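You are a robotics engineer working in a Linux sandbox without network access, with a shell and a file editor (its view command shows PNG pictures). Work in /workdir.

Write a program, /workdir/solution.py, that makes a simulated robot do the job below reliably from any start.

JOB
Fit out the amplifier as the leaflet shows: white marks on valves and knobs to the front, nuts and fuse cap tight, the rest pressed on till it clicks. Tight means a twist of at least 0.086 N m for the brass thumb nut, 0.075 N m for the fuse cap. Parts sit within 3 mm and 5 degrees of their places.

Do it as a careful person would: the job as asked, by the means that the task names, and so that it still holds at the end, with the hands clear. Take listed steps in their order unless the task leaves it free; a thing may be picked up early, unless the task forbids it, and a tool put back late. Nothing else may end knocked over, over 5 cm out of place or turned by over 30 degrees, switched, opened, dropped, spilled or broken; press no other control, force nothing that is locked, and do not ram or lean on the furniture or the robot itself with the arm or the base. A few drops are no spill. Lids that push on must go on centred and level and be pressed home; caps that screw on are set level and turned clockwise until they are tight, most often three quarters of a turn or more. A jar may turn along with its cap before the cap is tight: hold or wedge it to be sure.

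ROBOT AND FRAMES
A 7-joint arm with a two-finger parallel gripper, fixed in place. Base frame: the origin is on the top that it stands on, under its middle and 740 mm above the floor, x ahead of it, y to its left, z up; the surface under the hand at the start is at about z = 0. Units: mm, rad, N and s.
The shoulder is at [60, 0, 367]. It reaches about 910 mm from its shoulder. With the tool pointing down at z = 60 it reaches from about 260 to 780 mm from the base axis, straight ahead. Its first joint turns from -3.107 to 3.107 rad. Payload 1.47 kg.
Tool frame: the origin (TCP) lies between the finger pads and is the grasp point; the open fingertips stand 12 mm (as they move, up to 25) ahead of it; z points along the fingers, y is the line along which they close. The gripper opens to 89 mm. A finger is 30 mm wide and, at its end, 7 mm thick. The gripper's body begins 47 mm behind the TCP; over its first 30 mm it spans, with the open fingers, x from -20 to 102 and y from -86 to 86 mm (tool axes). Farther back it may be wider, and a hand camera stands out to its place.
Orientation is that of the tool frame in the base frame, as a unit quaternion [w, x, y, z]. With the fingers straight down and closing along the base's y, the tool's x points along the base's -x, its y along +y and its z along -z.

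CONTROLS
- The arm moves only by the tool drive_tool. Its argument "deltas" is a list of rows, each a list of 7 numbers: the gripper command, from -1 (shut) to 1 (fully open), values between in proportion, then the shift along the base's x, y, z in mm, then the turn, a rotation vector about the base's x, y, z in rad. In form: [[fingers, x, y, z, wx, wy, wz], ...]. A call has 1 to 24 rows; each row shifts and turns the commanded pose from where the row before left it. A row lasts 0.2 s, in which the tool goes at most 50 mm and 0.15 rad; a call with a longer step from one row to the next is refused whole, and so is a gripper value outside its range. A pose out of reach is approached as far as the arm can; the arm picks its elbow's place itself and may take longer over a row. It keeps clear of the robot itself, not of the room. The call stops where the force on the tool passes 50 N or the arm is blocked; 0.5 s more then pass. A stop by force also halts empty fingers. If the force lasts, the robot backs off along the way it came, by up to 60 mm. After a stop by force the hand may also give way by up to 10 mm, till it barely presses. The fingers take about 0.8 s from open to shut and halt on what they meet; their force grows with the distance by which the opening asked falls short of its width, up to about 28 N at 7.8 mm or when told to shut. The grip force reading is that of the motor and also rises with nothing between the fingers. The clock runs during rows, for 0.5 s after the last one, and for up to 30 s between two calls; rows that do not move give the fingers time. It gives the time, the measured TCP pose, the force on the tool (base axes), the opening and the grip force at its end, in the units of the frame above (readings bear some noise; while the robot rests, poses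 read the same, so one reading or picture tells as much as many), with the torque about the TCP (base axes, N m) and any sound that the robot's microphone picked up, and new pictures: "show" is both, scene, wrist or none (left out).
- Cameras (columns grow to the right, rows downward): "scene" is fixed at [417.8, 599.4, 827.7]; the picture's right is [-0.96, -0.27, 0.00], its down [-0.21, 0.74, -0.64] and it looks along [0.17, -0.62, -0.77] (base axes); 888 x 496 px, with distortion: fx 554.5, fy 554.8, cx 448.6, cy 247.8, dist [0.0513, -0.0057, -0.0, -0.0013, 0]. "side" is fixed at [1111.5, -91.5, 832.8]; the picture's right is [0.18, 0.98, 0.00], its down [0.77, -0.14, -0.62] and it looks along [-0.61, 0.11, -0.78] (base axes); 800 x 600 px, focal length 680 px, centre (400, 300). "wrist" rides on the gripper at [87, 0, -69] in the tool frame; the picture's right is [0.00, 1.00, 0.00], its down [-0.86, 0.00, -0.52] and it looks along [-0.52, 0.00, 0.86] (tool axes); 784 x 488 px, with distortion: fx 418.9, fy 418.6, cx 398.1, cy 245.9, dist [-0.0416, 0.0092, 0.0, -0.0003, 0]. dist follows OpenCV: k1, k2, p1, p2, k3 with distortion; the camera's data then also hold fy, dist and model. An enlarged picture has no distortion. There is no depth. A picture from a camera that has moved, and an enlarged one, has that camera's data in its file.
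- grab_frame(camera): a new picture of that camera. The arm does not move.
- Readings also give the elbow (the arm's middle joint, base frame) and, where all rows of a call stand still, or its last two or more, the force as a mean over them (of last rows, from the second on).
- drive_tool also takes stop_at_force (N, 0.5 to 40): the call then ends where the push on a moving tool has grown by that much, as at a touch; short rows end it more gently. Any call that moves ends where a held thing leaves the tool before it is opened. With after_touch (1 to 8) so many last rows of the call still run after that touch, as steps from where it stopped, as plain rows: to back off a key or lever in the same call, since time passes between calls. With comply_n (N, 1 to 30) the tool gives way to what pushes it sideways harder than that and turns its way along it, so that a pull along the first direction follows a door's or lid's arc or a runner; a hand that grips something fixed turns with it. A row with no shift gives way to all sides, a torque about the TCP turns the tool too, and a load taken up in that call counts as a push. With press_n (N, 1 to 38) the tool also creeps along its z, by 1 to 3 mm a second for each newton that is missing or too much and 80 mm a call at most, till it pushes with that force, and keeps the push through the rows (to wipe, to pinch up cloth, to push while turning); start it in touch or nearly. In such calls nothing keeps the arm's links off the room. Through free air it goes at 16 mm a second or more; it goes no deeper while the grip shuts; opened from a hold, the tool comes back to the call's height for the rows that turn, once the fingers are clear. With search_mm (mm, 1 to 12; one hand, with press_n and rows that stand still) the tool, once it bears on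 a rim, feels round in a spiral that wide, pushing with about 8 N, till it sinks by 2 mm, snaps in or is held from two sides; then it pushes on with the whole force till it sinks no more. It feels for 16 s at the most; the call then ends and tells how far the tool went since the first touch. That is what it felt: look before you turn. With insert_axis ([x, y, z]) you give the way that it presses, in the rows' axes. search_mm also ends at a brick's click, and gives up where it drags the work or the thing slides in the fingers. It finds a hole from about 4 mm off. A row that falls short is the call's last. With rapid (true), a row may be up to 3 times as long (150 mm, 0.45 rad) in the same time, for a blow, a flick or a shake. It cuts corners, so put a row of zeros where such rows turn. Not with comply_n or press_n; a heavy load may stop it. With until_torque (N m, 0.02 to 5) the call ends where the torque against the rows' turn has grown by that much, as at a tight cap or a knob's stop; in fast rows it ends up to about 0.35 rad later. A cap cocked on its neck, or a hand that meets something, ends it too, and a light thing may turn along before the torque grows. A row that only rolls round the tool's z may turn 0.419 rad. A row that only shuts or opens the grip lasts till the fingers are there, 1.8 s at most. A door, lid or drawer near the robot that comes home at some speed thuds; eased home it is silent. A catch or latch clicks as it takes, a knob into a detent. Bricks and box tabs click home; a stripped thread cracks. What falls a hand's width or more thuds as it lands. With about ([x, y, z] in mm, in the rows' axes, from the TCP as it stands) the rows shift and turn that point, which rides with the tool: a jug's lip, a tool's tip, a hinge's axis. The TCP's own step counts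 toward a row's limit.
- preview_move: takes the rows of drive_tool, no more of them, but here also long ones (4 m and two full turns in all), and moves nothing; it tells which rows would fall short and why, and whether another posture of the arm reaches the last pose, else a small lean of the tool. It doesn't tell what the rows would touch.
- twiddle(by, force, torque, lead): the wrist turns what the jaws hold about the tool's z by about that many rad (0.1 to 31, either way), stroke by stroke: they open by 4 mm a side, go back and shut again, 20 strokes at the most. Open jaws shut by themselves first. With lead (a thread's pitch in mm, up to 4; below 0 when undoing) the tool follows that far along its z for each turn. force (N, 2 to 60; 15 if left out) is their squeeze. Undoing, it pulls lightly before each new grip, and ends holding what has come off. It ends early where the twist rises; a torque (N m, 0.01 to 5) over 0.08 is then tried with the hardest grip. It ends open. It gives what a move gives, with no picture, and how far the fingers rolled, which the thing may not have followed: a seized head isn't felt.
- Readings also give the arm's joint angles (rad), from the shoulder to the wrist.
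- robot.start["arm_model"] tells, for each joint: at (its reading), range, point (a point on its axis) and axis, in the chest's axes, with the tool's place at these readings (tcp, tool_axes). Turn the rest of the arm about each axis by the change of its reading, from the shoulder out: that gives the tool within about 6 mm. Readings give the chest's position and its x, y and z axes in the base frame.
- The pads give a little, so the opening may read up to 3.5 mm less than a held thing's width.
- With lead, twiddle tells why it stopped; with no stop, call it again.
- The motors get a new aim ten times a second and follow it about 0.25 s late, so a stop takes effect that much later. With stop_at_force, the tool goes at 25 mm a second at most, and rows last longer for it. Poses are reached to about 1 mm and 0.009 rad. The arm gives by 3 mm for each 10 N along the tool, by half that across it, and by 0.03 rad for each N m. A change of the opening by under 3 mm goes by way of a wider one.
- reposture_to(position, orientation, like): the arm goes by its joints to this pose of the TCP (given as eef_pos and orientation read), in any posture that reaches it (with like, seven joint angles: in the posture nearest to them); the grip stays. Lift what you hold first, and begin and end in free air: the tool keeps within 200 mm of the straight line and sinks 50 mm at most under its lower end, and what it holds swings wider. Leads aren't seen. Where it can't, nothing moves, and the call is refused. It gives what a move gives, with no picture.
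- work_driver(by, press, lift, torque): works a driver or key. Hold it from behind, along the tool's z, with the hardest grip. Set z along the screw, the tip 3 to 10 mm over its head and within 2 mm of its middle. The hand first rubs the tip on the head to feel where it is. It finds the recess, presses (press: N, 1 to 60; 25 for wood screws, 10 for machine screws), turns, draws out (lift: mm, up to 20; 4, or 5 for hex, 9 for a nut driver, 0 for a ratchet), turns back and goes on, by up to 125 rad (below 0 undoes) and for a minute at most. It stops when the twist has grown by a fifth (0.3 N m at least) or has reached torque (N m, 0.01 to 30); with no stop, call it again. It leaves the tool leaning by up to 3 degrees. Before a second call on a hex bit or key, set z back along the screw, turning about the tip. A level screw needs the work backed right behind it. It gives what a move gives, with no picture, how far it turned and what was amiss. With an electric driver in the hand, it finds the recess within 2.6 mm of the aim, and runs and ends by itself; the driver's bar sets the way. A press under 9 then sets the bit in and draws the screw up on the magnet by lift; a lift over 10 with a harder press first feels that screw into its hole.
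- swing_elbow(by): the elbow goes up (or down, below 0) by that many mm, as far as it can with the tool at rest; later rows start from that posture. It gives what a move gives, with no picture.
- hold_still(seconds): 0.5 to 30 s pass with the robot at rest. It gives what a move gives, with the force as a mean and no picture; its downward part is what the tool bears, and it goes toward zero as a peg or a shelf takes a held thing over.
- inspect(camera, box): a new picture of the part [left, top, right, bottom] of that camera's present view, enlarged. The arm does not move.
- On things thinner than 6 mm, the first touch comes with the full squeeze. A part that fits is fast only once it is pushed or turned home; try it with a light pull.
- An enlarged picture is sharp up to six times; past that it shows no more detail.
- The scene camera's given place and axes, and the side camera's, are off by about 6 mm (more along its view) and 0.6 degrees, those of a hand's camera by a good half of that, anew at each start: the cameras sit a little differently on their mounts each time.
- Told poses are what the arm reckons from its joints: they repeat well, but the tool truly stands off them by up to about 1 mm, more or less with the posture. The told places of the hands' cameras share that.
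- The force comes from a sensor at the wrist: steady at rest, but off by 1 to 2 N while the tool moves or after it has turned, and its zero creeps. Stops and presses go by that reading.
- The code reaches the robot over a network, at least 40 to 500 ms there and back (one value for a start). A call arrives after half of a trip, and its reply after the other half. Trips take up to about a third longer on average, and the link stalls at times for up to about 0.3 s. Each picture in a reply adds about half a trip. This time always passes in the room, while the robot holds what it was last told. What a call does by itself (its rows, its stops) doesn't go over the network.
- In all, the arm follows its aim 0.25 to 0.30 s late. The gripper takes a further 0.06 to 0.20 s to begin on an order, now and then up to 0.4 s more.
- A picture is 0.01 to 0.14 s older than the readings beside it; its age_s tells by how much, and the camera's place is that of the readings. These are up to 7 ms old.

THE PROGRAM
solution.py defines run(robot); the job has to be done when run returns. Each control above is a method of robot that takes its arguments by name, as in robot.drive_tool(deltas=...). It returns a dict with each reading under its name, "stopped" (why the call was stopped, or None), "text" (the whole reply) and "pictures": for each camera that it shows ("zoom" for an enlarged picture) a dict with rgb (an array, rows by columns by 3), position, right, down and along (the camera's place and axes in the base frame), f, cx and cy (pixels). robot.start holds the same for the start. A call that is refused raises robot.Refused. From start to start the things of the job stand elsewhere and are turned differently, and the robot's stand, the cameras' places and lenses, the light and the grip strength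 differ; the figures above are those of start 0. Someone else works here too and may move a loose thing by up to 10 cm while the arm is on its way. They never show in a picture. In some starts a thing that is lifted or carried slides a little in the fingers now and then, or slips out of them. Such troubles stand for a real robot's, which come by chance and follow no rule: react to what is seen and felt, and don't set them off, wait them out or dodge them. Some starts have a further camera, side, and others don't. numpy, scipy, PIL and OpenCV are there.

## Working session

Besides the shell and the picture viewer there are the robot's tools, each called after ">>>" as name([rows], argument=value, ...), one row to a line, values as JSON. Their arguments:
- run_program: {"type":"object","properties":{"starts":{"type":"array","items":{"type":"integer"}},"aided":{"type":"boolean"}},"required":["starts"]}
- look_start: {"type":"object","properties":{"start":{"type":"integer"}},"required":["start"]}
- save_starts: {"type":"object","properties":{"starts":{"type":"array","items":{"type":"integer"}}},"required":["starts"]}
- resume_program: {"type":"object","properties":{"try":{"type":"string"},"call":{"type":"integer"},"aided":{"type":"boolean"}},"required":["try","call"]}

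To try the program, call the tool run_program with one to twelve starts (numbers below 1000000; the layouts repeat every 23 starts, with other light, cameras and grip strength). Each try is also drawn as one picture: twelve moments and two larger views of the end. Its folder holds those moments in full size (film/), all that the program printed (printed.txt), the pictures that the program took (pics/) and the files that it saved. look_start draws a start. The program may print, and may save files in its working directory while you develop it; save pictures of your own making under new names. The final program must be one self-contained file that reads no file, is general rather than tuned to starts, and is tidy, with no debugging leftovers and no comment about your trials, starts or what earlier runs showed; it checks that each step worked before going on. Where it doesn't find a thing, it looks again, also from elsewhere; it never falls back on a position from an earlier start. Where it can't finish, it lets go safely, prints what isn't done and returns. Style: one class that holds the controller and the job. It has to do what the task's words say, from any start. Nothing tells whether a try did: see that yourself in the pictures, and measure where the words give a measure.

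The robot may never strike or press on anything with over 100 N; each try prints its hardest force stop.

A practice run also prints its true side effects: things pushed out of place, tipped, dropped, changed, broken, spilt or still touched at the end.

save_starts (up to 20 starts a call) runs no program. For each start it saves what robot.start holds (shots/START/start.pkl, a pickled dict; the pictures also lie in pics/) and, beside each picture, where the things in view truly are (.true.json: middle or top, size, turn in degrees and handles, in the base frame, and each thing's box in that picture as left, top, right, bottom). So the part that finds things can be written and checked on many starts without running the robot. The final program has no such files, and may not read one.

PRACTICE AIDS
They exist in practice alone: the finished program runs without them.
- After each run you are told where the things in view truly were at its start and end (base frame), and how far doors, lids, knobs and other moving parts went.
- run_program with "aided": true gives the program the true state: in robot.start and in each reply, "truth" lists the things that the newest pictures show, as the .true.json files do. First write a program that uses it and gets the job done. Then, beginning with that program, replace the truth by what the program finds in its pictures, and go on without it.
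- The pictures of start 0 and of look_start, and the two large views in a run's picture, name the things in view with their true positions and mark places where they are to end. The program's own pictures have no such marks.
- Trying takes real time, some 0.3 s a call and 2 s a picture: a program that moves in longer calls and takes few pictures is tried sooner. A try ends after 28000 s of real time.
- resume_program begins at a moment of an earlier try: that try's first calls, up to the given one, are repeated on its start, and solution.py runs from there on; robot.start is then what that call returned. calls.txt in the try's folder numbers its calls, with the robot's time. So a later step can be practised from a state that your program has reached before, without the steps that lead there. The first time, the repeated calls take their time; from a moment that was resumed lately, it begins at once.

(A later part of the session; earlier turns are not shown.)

```bash
cd /workdir; ls; wc -l main.py; grep -n "^    def \|^def \|^class " main.py
```

```text
__pycache__
b2.sh
brief.sh
data.py
dev.py
exp.py
lib.py
main.py
mont.py
o0.txt
o1.txt
p1.py
p2.py
p3.py
pics
pl.py
pt.py
rig.py
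runs
shots
solution.py
src
start0
t1.py
t10.py
t11.py
t12.py
t13.py
t14.py
t15.py
t16.py
t17.py
t2.py
t20.py
t21.py
t22.py
t23.py
t24.py
t25.py
t26.py
t27.py
t28.py
t29.py
t3.py
t30.py
t31.py
t32.py
t33.py
t34.py
t35.py
t36.py
t37.py
t38.py
t39.py
t4.py
t40.py
t41.py
t42.py
t43.py
t44.py
t45.py
t46.py
t47.py
t48.py
t49.py
t5.py
t50.py
t51.py
t52.py
t6.py
t7.py
t8.py
t9.py
tw.py
view
vis.py
wall.py
1837 main.py
61:def shape_of(rims=(), under=(), walls=(), holes=(), lines=(), **more):
70:def kind_of(name, seats, radius, height, width, span, tips, entry, rest=0.0, half=(0, 0), cup=None,
83:def valve(colour, dome, glass):
93:def knurled(radius, top, bore):
100:def box_edges(length, width, height):
159:def table(*columns):
164:def wrap(angle):
168:def unit(vectors):
172:def level(angles):
177:def spin(angle):
181:def downward(yaw, lean=0.0):
186:def heading(turn):
192:def bearing(point):
196:def wrist_angle(point, turn):
200:def wrist_place(point, turn):
207:def spare_reach(point, turn):
211:def elbow_room(point, turn):
219:def reachable(point, turn):
226:def within_reach(point, turn):
236:def fingertip(opening):
242:def hand_points(opening):
260:def project(view, points):
265:def on_plane(view, pixels, height):
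271:def sample(image, pixels):
277:def outline(shape, eye, origin, turn):
283:    def add_arc(centre, radius, first, last):
289:    def add_line(start, end):
316:def edge_offsets(view, points, directions, reach):
336:def fit_pose(shape, views, origin, turn, spread, axes=np.eye(3), reaches=(1.6, 1.0, 0.6, 0.4),
366:def socket_matches(view, centre, yaw, half, pitch, turns=(0.0,)):
368:    def patch(half):
384:def is_green(rgb):
389:def footprint(kind):
394:def joined(shape, other):
399:def standing(kind):
404:def digest(view, point, density=1.5):
428:def edge_match(shape, digested, origin, turn, shifts=np.zeros((1, 3))):
437:def tint_match(kind, digested, origin, turn, shifts=np.zeros((1, 3))):
446:def likeness(kind, shape, digests, origin, turn, shifts=np.zeros((1, 3))):
453:def is_bare(kind, digests, origin, turn):
458:def settle(kind, shape, view, origin, turn, density=1.5):
468:def spot_parts(kind, views, digests, tiles, frame):
500:def find_mark(kind, view, origin, turn):
517:def hull_points(kind):
524:def attitudes(kind, tilt):
533:def fit_fallen(kind, views, spots):
555:def middle_of(part):
559:def silhouette(view, parts, margin):
569:def new_patches(kind, before, view, height, known):
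589:def supposing(part, origin, turn):
597:def bulk(part):
607:def sides_of(kind, turn):
617:def holds(kind, width, tilt):
633:def ways_to_lift(kind, origin, turn):
663:class Fitter:
666:    def __init__(self, robot):
684:    def pose(self):
688:    def note(self, reading):
695:    def drive(self, steps, **options):
712:    def grip(self, opening):
717:    def path(start, goal, stride):
728:    def follow(self, poses, **options):
739:    def move(self, point, turn=None, stride=30.0, **options):
743:    def rise(self, height, stride=30.0):
746:    def safe_heights(self, poses):
762:    def travel(self, point, turn):
783:    def unwind(self):
790:    def lift_elbow(self, play):
797:    def clear_off(self, height):
803:    def align(self, point, turn, lever=np.zeros(3)):
813:    def reposture(self, point, turn):
826:    def view_of(self, picture):
836:    def remount(view, error):
842:    def read_mount(self):
850:    def vantage(self, target, yaw, lean, distance):
855:    def look(self, points):
867:    def on_chassis(self, *points):
870:    def front(self):
873:    def likely_spots(self):
888:    def spot_sockets(self, view, spot):
906:    def find_chassis(self):
919:    def sight_sockets(self, view):
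928:    def adjust(self, sightings):
942:    def calibrate(self):
961:    def viewpoints(self, target, distance):
973:    def circle_round(self, target):
987:    def side_of(self, point):
990:    def overlook(self, side, first):
1004:    def scan(self, side, first):
1017:    def count(kind, parts):
1020:    def lacks(self, kind):
1024:    def accept(self, found):
1036:    def note_cup(self, part):
1042:    def survey(self, sides, wanted):
1056:    def look_at(self, kind, origin, turn, margin=8, upto=np.inf):
1061:    def sight(self, part):
1081:    def floor(self, points, without=None):
1087:    def resting_places(self, kind, point):
1094:    def behind(self, view, patch, height):
1100:    def identify(self, kind, point, view, patch):
1113:    def search_seat(self, kind):
1124:    def search(self, kind):
1149:    def obstacles(self, without=None):
1160:    def gaps(points, obstacles):
1168:    def clearance(self, pose, opening, obstacles):
1173:    def hindrance(self, pose, opening, obstacles, least=3.0):
1184:    def grasp_pose(kind, origin, yaw, lean, width):
1192:    def in_hand(pose, origin, turn):
1197:    def bringing(offset, tilt, origin, turn):
1202:    def best_seating(self, kind, offset, tilt, width, seat, obstacles, least=3.0):
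1213:    def best_grasp(self, part, seat):
1249:    def free_spots(self, obstacles):
1261:    def empty_cups(self, kind, obstacles):
1268:    def best_setting(self, part, way, obstacles):
1296:    def best_move(self, part):
1317:    def best_push(self, part):
1342:    def frees(self, part, seat, other, way):
1352:    def descend(self, pose, part):
1357:    def shift(self, part, way):
1389:    def push(self, part, pose, stroke):
1399:    def find_again(self, part):
1404:    def make_room(self, part, seat):
1420:    def approach(self, kind, seat):
1444:    def close_on(self, part, origin, turn, width):
1456:    def take(self, kind, seat):
1468:    def measure_hold(self, knocked=False):
1512:    def foot(self):
1517:    def hover(self, seat, turn):
1529:    def gap(self, seat):
1533:    def lower(self, seat, turn, force):
1538:    def insert(self, seat, turn, mouth):
1558:    def relax(self):
1565:    def clicked(self, since):
1570:    def press_home(self, seat, since):
1581:    def mark_error(self, kind, seat, turn):
1590:    def press_on(self, seat, turn, since):
1615:    def release(self):
1621:    def stroke_range(self, kind, seat, obstacles):
1635:    def yaw(self):
1639:    def roll(self, angle, step=0.4, **options):
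1646:    def tighten(self, thread, width, last):
1661:    def test_thread(self, thread, width, last):
1670:    def take_upright(self, part, seat):
1681:    def screw_on(self, seat):
1709:    def seat_match(self, kind, seat, turn):
1716:    def seems_seated(self, kind, seat, turn):
1720:    def check_seat(self, kind, seat, turn):
1728:    def seating(self, seat):
1737:    def fit(self, kind, seat):
1757:    def set_down(self):
1767:    def put_back(self):
1781:    def recover(self, kind):
1795:    def carry_out(self, kind, seat):
1806:    def withdraw(self):
1820:    def run(self):
1836:def run(robot):
```

```bash
cd /workdir; sed -n 1,662p main.py
```

```text
"""Fits out the valve amplifier in the order of its leaflet.

Lengths are in mm, angles in rad, forces in N. The chassis frame has its origin on the top
plate in the middle of the socket row, x to the right as seen from the front, y to the back.
A part's frame has its origin under its axis, on the surface that it stands on, z up.
"""
import re
from contextlib import contextmanager, suppress
from functools import lru_cache
from itertools import islice, product
from types import SimpleNamespace as Record

import cv2
import numpy as np
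from scipy.optimize import least_squares
from scipy.spatial.transform import Rotation as Rot

UP = np.array([0.0, 0.0, 1.0])
SHOULDER = np.array([60.0, 0.0, 367.0])
UPPER_ARM, FOREARM = 297.0, 352.0
ELBOW_UP = [0.0, -0.1, 0.0, 2.0, 0.0, 1.2, 0.0]
WRIST_RANGE = 2.75
FULL_OPENING = 88.8
PLUMB_LEAN = 0.543
LEANS = np.radians([0, 7, -7, 14, -14, 20, 28, 36, 45])
WIDE_LEANS = np.radians(np.arange(-37.5, 76, 7.5))
TILTS = np.radians([0, 25, 48, 68, 81, 91, 102, 120, 150, 180])
STILL = np.zeros(6)
FLIP = Rot.from_rotvec([np.pi, 0, 0])

MAT_COLOUR = np.array([90, 155, 122], "f4")
MAT_THICKNESS = 12.0
PLATE_HEIGHT = 50.0
SOCKET_TOP = 15.0
SOCKET_X = (-90.0, -31.0, 31.0, 90.0)
LEAFLET_FOOT = 180.0
TILE = 40
PLAIN_MARK = 0.2
MARK_PLAY = np.radians(2.5)
LIKELY = 0.5
RULED_OUT = 1000
STUD_HOLES = [(x, 0, 47, 2.9) for x in (-22, 22)]
PIN_HOLES = [(8.73 * np.cos(a), 8.73 * np.sin(a)) for a in np.radians(np.arange(22.5, 360, 45))]

# Obstacles on and round the chassis: x, y, half length, half width, corner radius, top.
FIXTURES = [
    (0, 0, 2000, 2000, 0, -PLATE_HEIGHT - MAT_THICKNESS),                # bench
    (0, -7, 388, 138, 0, -PLATE_HEIGHT),                                 # mat
    (0, 8, 123, 86, 5, 0),                                               # chassis
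    (0, 62, 26, 18, 5, 44),                                              # transformer
    (-96, -54, 0, 0, 8, 18),                                             # fuse holder
    (-52, -54, 0, 0, 5, 7),                                              # lamp
    *((x, 0, 0, 0, 15, SOCKET_TOP) for x in SOCKET_X),                   # valve sockets
    *((x, 62, 0, 0, 19, 10) for x in (-90, 90)),                         # capacitor clamps
    *((x, 62, 0, 0, 3, 56) for x in (-22, 22)),                          # studs
    *((x, -54, 0, 0, 3, 14) for x in (0, 70)),                           # knob shafts
    *((-22, 370 + 20 * i, 220, 197, 5, 40 * i - 20) for i in range(7)),  # leaflet, as steps
]


def shape_of(rims=(), under=(), walls=(), holes=(), lines=(), **more):
    """The edges of a thing.

    rims (z, radius, side that shows) are seen from above and under from below. Walls are
    (z, z, radius), holes (x, y, z, radius) and lines (start, end, normals of their faces).
    """
    return Record(rims=rims, under=under, walls=walls, holes=holes, lines=lines, **more)


def kind_of(name, seats, radius, height, width, span, tips, entry, rest=0.0, half=(0, 0), cup=None,
            mark=None, thread=None, catch=True, **more):
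    """A kind of part.

    It has its width over the heights in span, and is taken with the fingertips at the height
    tips. Its foot meets the seat at the height entry over the plate and ends at rest. tints
    are rims of a known colour; fallen holds the edges that matter only once it has fallen.
    """
    return shape_of(name=name, seats=seats, radius=radius, height=height, width=width, span=span,
                    tips=tips, lift=height + 14 - tips, entry=entry, rest=rest, half=half, cup=cup,
                    mark=mark, thread=thread, catch=catch, **more)


def valve(colour, dome, glass):
    rims = [(15.6, 15.9, "near"), (33.9, 15.95, "near"), (44, 11.85, "near"),
            (dome - 14, 11.85, "near")]
    return dict(rims=rims + [(34.9, 14, "near"), (dome, 12.3, "all")], walls=[(17, 31, 15.9)],
                mark=((0, -16, 19), (0, -16, 31)),
                tints=[(colour, 34, 15, "near"), ("grey", dome, 6, "all")],
                cup=shape_of([(0, 17.9, "near")], radius=18, height=15, half=(0, 0)),
                fallen=shape_of(under=rims, walls=glass + [(4, 14, 9.3), (46, dome - 16, 6.5)]))


def knurled(radius, top, bore):
    ends = [(top - 1, radius + 0.85, "near"), (0.4, radius + 0.85, "near")]
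    return dict(rims=[(top - 0.6, radius + 0.65, "far"), (top, radius, "near"), *ends],
                walls=[(1, top - 1, radius + 0.87)], tints=[("black", top, radius - 2, "all")],
                fallen=shape_of(under=[*ends, (0.4, radius + 0.85, "far"), (0, bore, "all")]))


def box_edges(length, width, height):
    """The twelve edges of a box with rounded corners, those of its top first."""
    half, edges = np.array([length, width, height]) / 2, []
    for along, sides in product(range(3), product((1, -1), repeat=2)):
        faces = np.delete(np.eye(3), along, axis=0) * np.c_[list(sides)]
        centre, reach = half * (faces.sum(axis=0) + UP), (half - 5) * np.eye(3)[along]
        edges.append((centre - reach, centre + reach, faces))
    return sorted(edges, key=lambda edge: -edge[2][:, 2].sum())


SOCKET = shape_of(holes=[(x, y, 0, 1.5) for x, y in PIN_HOLES] + [(0, 0, 0, 4.2)])
COVER = kind_of("transformer cover", [(0, 62)], 4, 47, 70, (2, 45), 14, 44, half=(31, 23),
                catch=False, holes=STUD_HOLES, lines=box_edges(70, 54, 47)[:4],
                tints=[("black", 47, 14, "all")],
                fallen=shape_of(holes=3 * STUD_HOLES, lines=box_edges(70, 54, 47)[4:]))
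NUT = kind_of("brass thumb nut", [(-22, 62), (22, 62)], 9, 14, 17.5, (5, 14), 4, 56, rest=47,
              rims=[(14, 8.38, "all"), (14, 2.72, "all"), (4.4, 8.87, "near")],
              walls=[(5, 13, 8.95)], tints=[("brass", 14, 5.5, "all")],
              thread=Record(pitch=0.8, tight=0.086, aim=0.135),
              fallen=shape_of(under=[(13.5, 8.8, "near"), (4.4, 8.87, "near"), (0, 5.5, "all"),
                                     (0, 2.72, "all")], walls=[(0.5, 4, 5.5)]))
CAPACITOR = kind_of("capacitor", [(-90, 62), (90, 62)], 15, 48, 30, (2, 47), 16, 10,
                    rims=[(48, 10.7, "all"), (47, 14.9, "far"), (1.4, 15, "near")],
                    walls=[(3, 45, 14.9)], tints=[("blue", 47.5, 12.8, "all")],
                    fallen=shape_of([(4.5, 15, "near")], under=[
                        (47, 14.9, "near"), (4.5, 15, "near"), (0.5, 14.7, "all")]))
SMALL_VALVE = kind_of("small valve", [(-31, 0), (31, 0)], 16, 82, 28.5, (36, 68), 38, 14,
                      **valve("maroon", 76.3, [(38, 72, 14.2)]))
LARGE_VALVE = kind_of("large valve", [(-90, 0), (90, 0)], 17, 104, 32.5, (36, 88), 47, 14,
                      **valve("black", 97.3, [(52, 72, 16.5), (88, 96, 12.9)]))
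GUARD = kind_of("valve guard", [(-90, 0), (90, 0)], 22.5, 76, 45, (62, 76), 54, 10,
                rims=[(76, 22.4, "all"), (76, 19.83, "all"), (9.35, 22.4, "near"),
                      (62, 22.4, "near"), (62, 19.83, "far")],
                walls=[(62, 75, 22.4)], tints=[("grey", 76, 21.1, "all")],
                fallen=shape_of([(0, 22.4, "near")],
                                walls=[(1, 9, 22.4), (12, 60, 21), (12, 60, 9)],
                                under=[(9.35, 22.4, "near"), (62, 22.4, "near"),
                                       (76, 22.4, "near"), (0, 22.4, "all")]))
FUSE = kind_of("fuse", [(-96, -54)], 3, 32, 6, (0, 32), 22, 18, catch=False,
               rims=[(32, 2.5, "all"), (25.5, 3.05, "near")], walls=[(13, 25, 2.9)],
               tints=[("grey", 12, 6.7, "near")],
               cup=shape_of([(12, 8.95, "all"), (12, 4.4, "near"), (0, 8.9, "near")],
                            walls=[(1, 11, 8.9)], radius=10, height=12, half=(0, 0)),
               fallen=shape_of([(z, 3, "near") for z in (0, 6.5)], walls=[(1, 13, 3), (25, 31, 3)],
                               under=[(z, 3, "near") for z in (0, 6.5, 25.5, 32)]))
FUSE_CAP = kind_of("fuse cap", [(-96, -54)], 11, 24, 22, (1, 23), 7, 18, rest=12,
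                   **knurled(10, 24, 8), thread=Record(pitch=1.5, tight=0.075, aim=0.16))
LENS = kind_of("lamp lens", [(-52, -54)], 8.5, 15, 17, (0, 11.5), 3.5, 7, walls=[(1, 11, 8.44)],
               rims=[(15, 4.97, "all"), (11.5, 8.46, "all"), (0, 8.44, "near")],
               tints=[("red", 14, 5.5, "all")],
               fallen=shape_of(under=[(11.5, 8.46, "near"), (0, 8.44, "all"), (0, 5.3, "all")]))
LARGE_KNOB = kind_of("large knob", [(0, -54)], 18, 20, 36, (1, 19), 4, 14, rest=3,
                     **knurled(17, 20, 3.3), mark=((0, -5, 20), (0, -16, 20)))
SMALL_KNOB = kind_of("small knob", [(70, -54)], 11, 18, 22, (1, 17), 4, 14, rest=3,
                     **knurled(10, 18, 3.3), mark=((0, -4, 18), (0, -9, 18)))
LEAFLET = (COVER, NUT, CAPACITOR, SMALL_VALVE, LARGE_VALVE, GUARD, FUSE, FUSE_CAP, LENS,
           LARGE_KNOB, SMALL_KNOB)


def table(*columns):
    """All combinations of these values, one to a row."""
    return np.array(list(product(*columns)))


def wrap(angle):
    return (angle + np.pi) % (2 * np.pi) - np.pi


def unit(vectors):
    return vectors / np.linalg.norm(vectors, axis=-1, keepdims=True)


def level(angles):
    """Level unit vectors at these compass angles."""
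    return np.stack([np.cos(angles), np.sin(angles), np.zeros_like(angles)], axis=-1)


def spin(angle):
    return Rot.from_rotvec(angle * UP)


def downward(yaw, lean=0.0):
    """Fingers down with the camera's side towards yaw, then leant towards that side."""
    return spin(yaw) * FLIP * Rot.from_rotvec([0, lean, 0])


def heading(turn):
    """The yaw of a tool orientation made by downward()."""
    closing = turn.apply([0, 1, 0])
    return np.arctan2(closing[0], -closing[1])


def bearing(point):
    return np.arctan2(point[1] - SHOULDER[1], point[0] - SHOULDER[0])


def wrist_angle(point, turn):
    return wrap(heading(turn) - bearing(point))


def wrist_place(point, turn):
    """Where the arm's wrist lies from the shoulder at this pose of the tool."""
    axis = turn.apply(UP)
    arm = point - 247 * axis - SHOULDER
    return arm - 76 * unit(arm - (arm @ axis) * axis)


def spare_reach(point, turn):
    return UPPER_ARM + FOREARM - np.linalg.norm(wrist_place(point, turn))


def elbow_room(point, turn):
    """How much farther the raised elbow may swing back at this pose; a wall may be close."""
    wrist = wrist_place(point, turn)
    length = np.linalg.norm(wrist)
    fold = (UPPER_ARM ** 2 + length ** 2 - FOREARM ** 2) / (2 * UPPER_ARM * length)
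    return 90 + UPPER_ARM * np.cos(np.arcsin(wrist[2] / length) + np.arccos(np.clip(fold, -1, 1)))


def reachable(point, turn):
    wrist = wrist_place(point, turn)
    return (elbow_room(point, turn) > 0 and spare_reach(point, turn) > 5
            and abs(wrist_angle(point, turn)) < WRIST_RANGE and np.linalg.norm(point[:2]) > 240
            and abs(bearing(SHOULDER + wrist)) < 1.1 and np.linalg.norm(wrist) > 180)


def within_reach(point, turn):
    """The point, shifted away from the robot or towards it as far as the arm needs."""
    outward = level(bearing(point))
    while elbow_room(point, turn) < 0 and np.linalg.norm(point[:2]) < 600:
        point = point + 4 * outward
    while spare_reach(point, turn) < 5 and np.linalg.norm(point[:2]) > 600:
        point = point - 4 * outward
    return point


def fingertip(opening):
    """How far the fingertips stand ahead of the TCP."""
    return np.sqrt(55 ** 2 - (opening / 2 - 9) ** 2) - 30


@lru_cache(maxsize=None)
def hand_points(opening):
    """Points on the hand and its camera, in the tool frame."""
    tip, side = fingertip(opening), opening / 2
    boxes = [((-26, 26), (0, 52), (-43, -43)), ((-32, 32), (0, 52), (-85, -85)),
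             ((-38, 38), (0, 52), (-125, -125)), ((-45, 45), (0, 52), (-170, -170)),
             ((-55, 55), (0, 55), (-230, -230)), ((-55, 55), (0, 55), (-310, -310)),
             ((-58, -33), (0, 15), (-88, -77)), ((72, 110), (0, 16), (-90, -58)),
             ((30, 72), (0, 12), (-80, -80)),
             ((-16, 16), (side, side + 7), (tip - 40, tip)),
             ((-9, 9), (side + 14, side + 14), (tip - 40, tip - 9)),
             ((-15, 15), (side + 19, side + 19), (tip - 50, tip - 38)),
             ((-8, 8), (side + 19, side + 36), (tip - 60, tip - 50)),
             ((-8, 8), (side + 36, side + 53), (tip - 75, tip - 60))]
    half = np.array([point for box in boxes for point in product(
        *(np.linspace(low, high, int(np.ceil((high - low) / 11)) + 1) for low, high in box))])
    return np.vstack([half, half * [1, -1, 1]])


def project(view, points):
    local = (points - view.position) @ view.axes.T
    return (local[..., :2] / np.maximum(local[..., 2:], 1) * view.f + view.centre).astype("f4")


def on_plane(view, pixels, height):
    """The points at this height that these pixels show."""
    rays = (pixels - view.centre) / view.f @ view.axes[:2] + view.axes[2]
    return view.position + rays * ((height - view.position[2]) / rays[..., 2:])


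def sample(image, pixels):
    """The image's values at a table of pixels, NaN outside of it."""
    return cv2.remap(image, np.ascontiguousarray(pixels), None, cv2.INTER_LINEAR,
                     borderValue=(np.nan,) * 4)


def outline(shape, eye, origin, turn):
    """Points on the edges of a shape that show from eye, and the edges' directions."""
    local = turn.inv().apply(eye - origin)
    facing, distance = np.arctan2(local[1], local[0]), np.hypot(local[0], local[1])
    points, directions = [], []

    def add_arc(centre, radius, first, last):
        count = int(np.clip((last - first) * radius / 1.5, 4, 32))
        angles = facing + first + (np.arange(count) + 0.5) / count * (last - first)
        points.append(centre + radius * level(angles))
        directions.append(level(angles + np.pi / 2))

    def add_line(start, end):
        count = int(np.clip(np.linalg.norm(end - start) / 2, 2, 24))
        points.append(start + np.outer((np.arange(count) + 0.5) / count, end - start))
        directions.append(np.tile(unit(end - start), (count, 1)))

    for height, radius, side in ([rim for rim in shape.rims if rim[0] <= local[2]]
                                 + [rim for rim in shape.under if rim[0] > local[2]]):
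        flank = np.arccos(min(1.0, radius / max(distance, 1e-3)))
        first, last = {"all": (-np.pi, np.pi), "near": (-flank, flank),
                       "far": (flank, 2 * np.pi - flank)}[side]
        if last - first < 0.5:
            first, last = -np.pi, np.pi
        add_arc(height * UP, radius, first, last)
    for x, y, height, radius in shape.holes:
        if height < local[2]:
            add_arc(np.array([x, y, height]), radius, -np.pi, np.pi)
    for low, high, radius in shape.walls:
        if distance > radius + 0.15 * abs(local[2]):
            for sign in (-1, 1):
                foot = radius * level(facing + sign * np.arccos(radius / distance))
                add_line(foot + low * UP, foot + high * UP)
    for start, end, faces in shape.lines:
        if (faces @ (local - start)).max() > 0:
< truncated lines 312-378 >
....5, 0, 1).astype("f4")
        matches.append(cv2.matchTemplate(grey, template, cv2.TM_CCOEFF_NORMED))
    border = len(face) // 2
    return np.max(matches, axis=0), points[border:-border, border:-border]


def is_green(rgb):
    red, green, blue = np.moveaxis(rgb.astype("f4"), -1, 0)
    return (green > 1.25 * red + 4) & (green > 1.03 * blue) & (blue > 0.85 * red)


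def footprint(kind):
    """The radius that a loose part surely takes up."""
    return kind.cup.radius if kind.cup else kind.radius + min(kind.half)


def joined(shape, other):
    return shape_of(**{key: [*getattr(shape, key), *getattr(other, key)]
                       for key in vars(shape_of())})


def standing(kind):
    """The shape of a loose part, with the cup that it stands in."""
    return joined(kind, kind.cup) if kind.cup else kind


def digest(view, point, density=1.5):
    """The picture at so many pixels to the mm round point, as edge directions and colours."""
    scale = min(1.0, density * np.linalg.norm(point - view.position) / view.f)
    rgb = cv2.resize(view.rgb, None, fx=scale, fy=scale, interpolation=cv2.INTER_AREA).astype("f4")
    mat = is_green(rgb)
    if mat.mean() > 0.05:
        rgb *= MAT_COLOUR / np.median(rgb[mat], axis=0)
    smooth = cv2.GaussianBlur(rgb, (0, 0), 0.8)
    down, across = np.gradient(smooth, axis=(0, 1))
    tensor = np.dstack([down ** 2 - across ** 2, -2 * across * down]).reshape(*mat.shape, 2, 3)
    power = cv2.GaussianBlur((down ** 2 + across ** 2).sum(axis=2), (0, 0), 1.5)
    edges = cv2.GaussianBlur(tensor.sum(axis=3), (0, 0), 1.5) / (power + 40)[..., None]
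    red, green, blue = np.moveaxis(smooth, 2, 0) + 8
    grey = smooth.max(axis=2) + 8 < 1.3 * (smooth.min(axis=2) + 12)
    colours = {"grey": grey & (green > 70), "black": grey & (green < 160),
               "red": red > 1.5 * green, "maroon": red > 1.13 * green,
               "blue": (blue > 1.25 * green) & (blue > 1.4 * red),
               "brass": (red > green) & (green > 0.67 * red) & (green > 1.1 * blue) | (red > 215)
               & (green > 215)}
    return Record(position=view.position, axes=view.axes, f=view.f * scale, edges=edges,
                  centre=(view.centre + 0.5) * scale - 0.5,
                  colours={name: mask.astype("f4") for name, mask in colours.items()})


def edge_match(shape, digested, origin, turn, shifts=np.zeros((1, 3))):
    """How well the picture's edges suit a shape at origin plus each of shifts."""
    points, directions = outline(shape, digested.position, origin, turn)
    dx, dy = unit(project(digested, points + directions) - project(digested, points)).T
    edges = sample(digested.edges, project(digested, points + shifts[:, None]))
    suits = (edges * np.c_[dx * dx - dy * dy, 2 * dx * dy]).sum(axis=2)
    return np.nansum(suits, axis=1) / np.maximum(np.isfinite(suits).sum(axis=1), 0.7 * len(points))


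def tint_match(kind, digested, origin, turn, shifts=np.zeros((1, 3))):
    """How well the picture's colours suit a part at origin plus each of shifts."""
    shares = []
    for colour, *rim in kind.tints:
        points = outline(shape_of([rim]), digested.position, origin, turn)[0] + shifts[:, None]
        shares.append(np.nan_to_num(sample(digested.colours[colour], project(digested, points))))
    return np.prod([share.mean(axis=1) for share in shares], axis=0)


def likeness(kind, shape, digests, origin, turn, shifts=np.zeros((1, 3))):
    """Edges and colours together, as the best pictures have them; 0.5 and more is a find."""
    edges = [edge_match(shape, digested, origin, turn, shifts) for digested in digests]
    tints = [tint_match(kind, digested, origin, turn, shifts) for digested in digests]
    return np.sort(edges, axis=0)[-2:].mean(axis=0) * (0.5 + 0.5 * np.max(tints, axis=0))


def is_bare(kind, digests, origin, turn):
    """Whether the pictures show nothing of the part itself, as at an empty cup."""
    return all(edge_match(kind, digested, origin, turn)[0] < 0.14 for digested in digests)


def settle(kind, shape, view, origin, turn, density=1.5):
    """Shifts a shape over the bench onto the picture; returns its origin, turn and score."""
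    digested = digest(view, origin, density)
    shifts = table(range(-5, 6), range(-5, 6), [0])
    scores = edge_match(shape, digested, origin, turn, shifts)
    origin, turn, _ = fit_pose(shape, [view], origin + shifts[scores.argmax()], turn,
                               [1.5, 1.5, 0, 0, 0, 0.05 * (kind is COVER)])
    return origin, turn, edge_match(shape, digested, origin, turn)[0]


def spot_parts(kind, views, digests, tiles, frame):
    """Parts of this kind that seem to stand on these tiles of the bench, with their scores."""
    shape = standing(kind)
    steps = np.arange(-TILE, TILE + 1, 4) / 2
    shifts = table(steps, steps, [0])
    turns = [frame * spin(step * np.pi / 18) for step in range(18 if kind is COVER else 1)]
    for tile in tiles:
        tints = [tint_match(kind, each, tile, turns[0], shifts) for each in digests]
        near = shifts[np.max(tints, axis=0) > 0.5]
        if not len(near):
            continue
        scores = np.array([likeness(kind, shape, digests, tile, turn, near) for turn in turns])
        turn, shift = np.unravel_index(scores.argmax(), scores.shape)
        if scores.max() < 0.3:
            continue
        origin, turn, _ = fit_pose(shape, views, tile + near[shift], turns[turn],
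                                   [2, 2, 0, 0, 0, 0.1 * (kind is COVER)], reaches=(3, 2, 1.3))
        score = likeness(kind, shape, digests, origin, turn)[0]
        if is_bare(kind, digests, origin, turn):
            continue
        if kind is LARGE_VALVE and any(tint_match(SMALL_VALVE, each, origin, turn) > 0.6
                                       for each in digests):
            continue
        if kind in (LARGE_KNOB, SMALL_KNOB, FUSE_CAP):
            marks = [find_mark(kind, view, origin, turn) for view in views]
            angle, plain = sorted(marks, key=lambda mark: mark[1])[-2]
            if (plain > PLAIN_MARK) != (kind is not FUSE_CAP):
                continue
            turn = turn * spin(angle * (kind is not FUSE_CAP))
        yield Record(kind=kind, origin=origin, turn=turn, score=score, stands=True, mark_seen=False)


def find_mark(kind, view, origin, turn):
    """The turn about the part's axis that brings its white mark onto the picture's, and how
    plainly the mark shows."""
    angles = np.radians(np.arange(-180, 180, 1.0))
    stripe = np.linspace(*(kind.mark or ((0, -4, kind.height), (0, -9, kind.height))), 6)
    spins = turn.as_matrix() @ Rot.from_rotvec(np.outer(angles, UP)).as_matrix()
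    stripes = [origin + (stripe + [x, 0, 0]) @ spins.transpose(0, 2, 1) for x in (-2.6, 0, 2.6)]
    whiteness = [sample(view.smooth, project(view, points)).min(axis=2) for points in stripes]
    left, middle, right = np.nan_to_num(whiteness).mean(axis=2)
    contrast = (middle - np.maximum(left, right)) / (middle + 20)
    if kind.cup:
        contrast *= -spins[:, :, 1] @ unit((view.position - origin) * [1, 1, 0]) > 0.45
    best = angles[contrast.argmax()]
    weights = np.maximum(contrast - contrast.max() / 2, 0) * (np.abs(wrap(angles - best)) < 0.5)
    return best + weights @ wrap(angles - best) / (weights.sum() + 1e-9), contrast.max()


def hull_points(kind):
    """Points round a part's foot and top, in its own frame."""
    ring = level(np.arange(16) * np.pi / 8)
    foot = np.vstack([kind.radius * ring + np.sign(ring.round(3)) * [*kind.half, 0], [0, 0, 0]])
    return np.vstack([foot, foot + kind.height * UP])


def attitudes(kind, tilt):
    """The ways in which a part may lie at this tilt, close enough together for a search."""
    step = min(0.35, 9 / kind.height, 5 / max(1, *kind.half))
    count = 2 * np.pi / step * (1 if kind is COVER else np.sin(tilt))
    for yaw, roll in product(np.linspace(0, 2 * np.pi, max(1, int(count)), endpoint=False),
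                             (0, np.pi / 2) if kind is COVER else (0,)):
        yield Rot.from_euler("ZXZ", [yaw, tilt, roll])


def fit_fallen(kind, views, spots):
    """Poses of a part that suit the pictures, with its lowest point near one of spots."""
    shape, half, centre = joined(kind, kind.fallen), kind.height / 2 * UP, spots.mean(axis=0)
    coarse, fine = ([digest(view, centre, density) for view in views]
                    for density in (0.7 if kind.height > 40 else 1.0, 2))
    for tilt in TILTS:
        starts = []
        for turn in attitudes(kind, tilt):
            origin = -np.r_[turn.apply(half)[:2], turn.apply(hull_points(kind))[:, 2].min()]
            scores = sum(edge_match(shape, each, centre + origin, turn, spots - centre)
                         for each in coarse)
            starts.append((scores.max(), origin + spots[scores.argmax()], turn))
        for _, origin, turn in sorted(starts, key=lambda start: -start[0])[:2]:
            for _ in range(2):
                origin, turn, _ = fit_pose(shape, views, origin, turn, [4, 4, 4, 0.15, 0.15, 0.15],
                                           reaches=(4, 3, 2, 1.5, 1, 0.6))
                score = np.mean([edge_match(shape, each, origin, turn) for each in fine])
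                yield Record(kind=kind, origin=origin, turn=turn, stands=False, mark_seen=False,
                             score=score + 0.015 * turn.apply(UP)[2])
                origin, turn = origin + turn.apply(2 * half), turn * FLIP


def middle_of(part):
    return part.origin + part.turn.apply(UP) * part.kind.height / 2


def silhouette(view, parts, margin):
    """Which pixels of the picture these parts cover, with a margin round them."""
    mask = np.zeros(view.rgb.shape[:2], np.uint8)
    for part in parts:
        points = hull_points(part.kind)
        points = part.origin + part.turn.apply(points + margin * unit(points - points.mean(axis=0)))
        cv2.fillConvexPoly(mask, cv2.convexHull(project(view, points).astype(np.int32)), 1)
    return mask > 0


def new_patches(kind, before, view, height, known):
    """Masks of the largest patches of the kind's colour that are new and outside the known mask."""
    pixels = np.dstack(np.meshgrid(*map(np.arange, view.rgb.shape[1::-1])))
    old = sample(before.smooth, project(before, on_plane(view, pixels, height)))
    low, high = (limit(np.nan_to_num(old, nan=far), np.ones((5, 5)))
                 for limit, far in ((cv2.erode, 0), (cv2.dilate, 255)))
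    new = ((view.smooth < 0.8 * low - 8) | (view.smooth > 1.15 * high + 8)).any(axis=2) & ~known
    new &= digest(view, view.position + 1000 * view.axes[2]).colours[kind.tints[0][0]] > 0
    scale = view.f / (view.position[2] - height)
    window = (int(scale * kind.height * 0.8) | 1,) * 2
    area = 2 * kind.height * (kind.radius + min(kind.half))
    for _ in range(3):
        _, _, _, peak = cv2.minMaxLoc(cv2.GaussianBlur(new.astype("f4"), window, 0))
        patch = new & (np.linalg.norm(pixels - peak, axis=2) < 0.7 * window[0])
        if min(250, area * (0.15 if kind.cup else 0.4)) < patch.sum() / scale ** 2 < 1.3 * area:
            yield patch
        new &= ~patch


@contextmanager
def supposing(part, origin, turn):
    """Takes a part to be at another place for a while."""
    before = part.origin, part.turn
    part.origin, part.turn = origin, turn
    yield
    part.origin, part.turn = before


def bulk(part):
    """A part as a row of obstacles."""
    kind, axis = part.kind, part.turn.apply(UP)
    half, along = kind.half, part.turn.apply([1, 0, 0])
    if abs(axis[2]) < 0.99:
        half, along = max(kind.half) + np.array([np.hypot(*axis[:2]) * kind.height / 2, 0]), axis
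    top = part.origin[2] + part.turn.apply(hull_points(kind))[:, 2].max()
    return (*middle_of(part)[:2], *half, kind.radius, top, np.arctan2(along[1], along[0]))


def sides_of(kind, turn):
    """The yaws and widths with which level fingers can close on a part, however it lies."""
    if kind is COVER:
        return [(np.arctan2(x, -y) + angle, width) for (x, y, z), width
                in zip(turn.as_matrix().T, (70, 54)) for angle in (0, np.pi) if abs(z) < 0.25]
    x, y, z = turn.apply(UP)
    angles = np.arange(0, 6.28, np.pi / 12 if abs(z) > 0.99 else np.pi)
    return [(np.arctan2(y, x) + angle, kind.width) for angle in angles]


def holds(kind, width, tilt):
    """Costs and offsets at which the pads hold a part that has this tilt in the tool frame."""
    axis, tip = tilt.apply(UP), fingertip(width) * UP
    grid = table(np.arange(kind.span[0] - 14, kind.span[1] + 14, 3), range(-24, 25))
    offsets = tip - grid @ [axis, np.cross(axis, [0, 1, 0])]
    heights = np.arange(*kind.span, 0.5)
    x, _, z = (offsets[:, None] + np.outer(heights, axis) - tip).T
    inside = np.minimum(15 - np.abs(x), np.minimum(-z, z + 25))
    covered, depth = (inside > 0).sum(axis=0), inside.max(axis=0)
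    centre = heights @ (inside > 0) / np.maximum(covered, 1)
    cost = (40 / np.maximum(depth, 0.1) + 300 / (covered + 1)
            + 0.3 * np.abs(centre - kind.height / 2))
    sound = (covered > 6) & (offsets[:, 2] + tilt.apply(hull_points(kind))[:, 2].min() > -37)
    return cost[sound], offsets[sound]


def ways_to_lift(kind, origin, turn):
    """Ways to take a part, however it lies, and set it down upright or lying; the best first."""
    ways, lowest = [], turn.apply(hull_points(kind))[:, 2].min()
    for (yaw, width), lean, pitch in product(sides_of(kind, turn), WIDE_LEANS,
                                             (0, np.pi / 2, -np.pi / 2)):
        facing = downward(yaw, lean)
        tilt = facing.inv() * turn
        x, _, z = tilt.apply(UP)
        last_lean = wrap(pitch + np.arctan2(x, -z))
        if not WIDE_LEANS[0] - 0.01 < last_lean < WIDE_LEANS[-1] + 0.01:
            continue
        costs, offsets = holds(kind, width, tilt)
        tips = [[x, 0, fingertip(width)] for x in (-16, 16)]
        first, last = (np.min([tool.apply(tip - offsets)[:, 2] for tip in tips], axis=0)
                       for tool in (facing, downward(0, last_lean)))
        last -= (downward(0, last_lean) * tilt).apply(hull_points(kind))[:, 2].min()
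        cup = kind.cup.height if kind.cup and not pitch else 0
        drops = np.maximum(0, cup + 1.5 - last)
        costs += 6 * drops + 30 * (abs(lean) + abs(last_lean)) + 400 * bool(pitch)
        sound = np.flatnonzero((first > lowest + 1) & (drops < (cup - 6 if cup else 12)))
        sound = sound[costs[sound].argsort()]
        cells = np.round(facing.apply(offsets[sound]) / [9, 9, 3])
        opening = min(FULL_OPENING, max(width, 2 * kind.radius) + 10)
        ways += [Record(pose=(origin - facing.apply(offsets[i]), facing), offset=offsets[i],
                        tilt=tilt, width=width, opening=opening,
                        last_lean=last_lean, lying=bool(pitch), drop=drops[i], cost=costs[i])
                 for i in sound[np.unique(cells, axis=0, return_index=True)[1]]]
    return sorted(ways, key=lambda way: way.cost)
```

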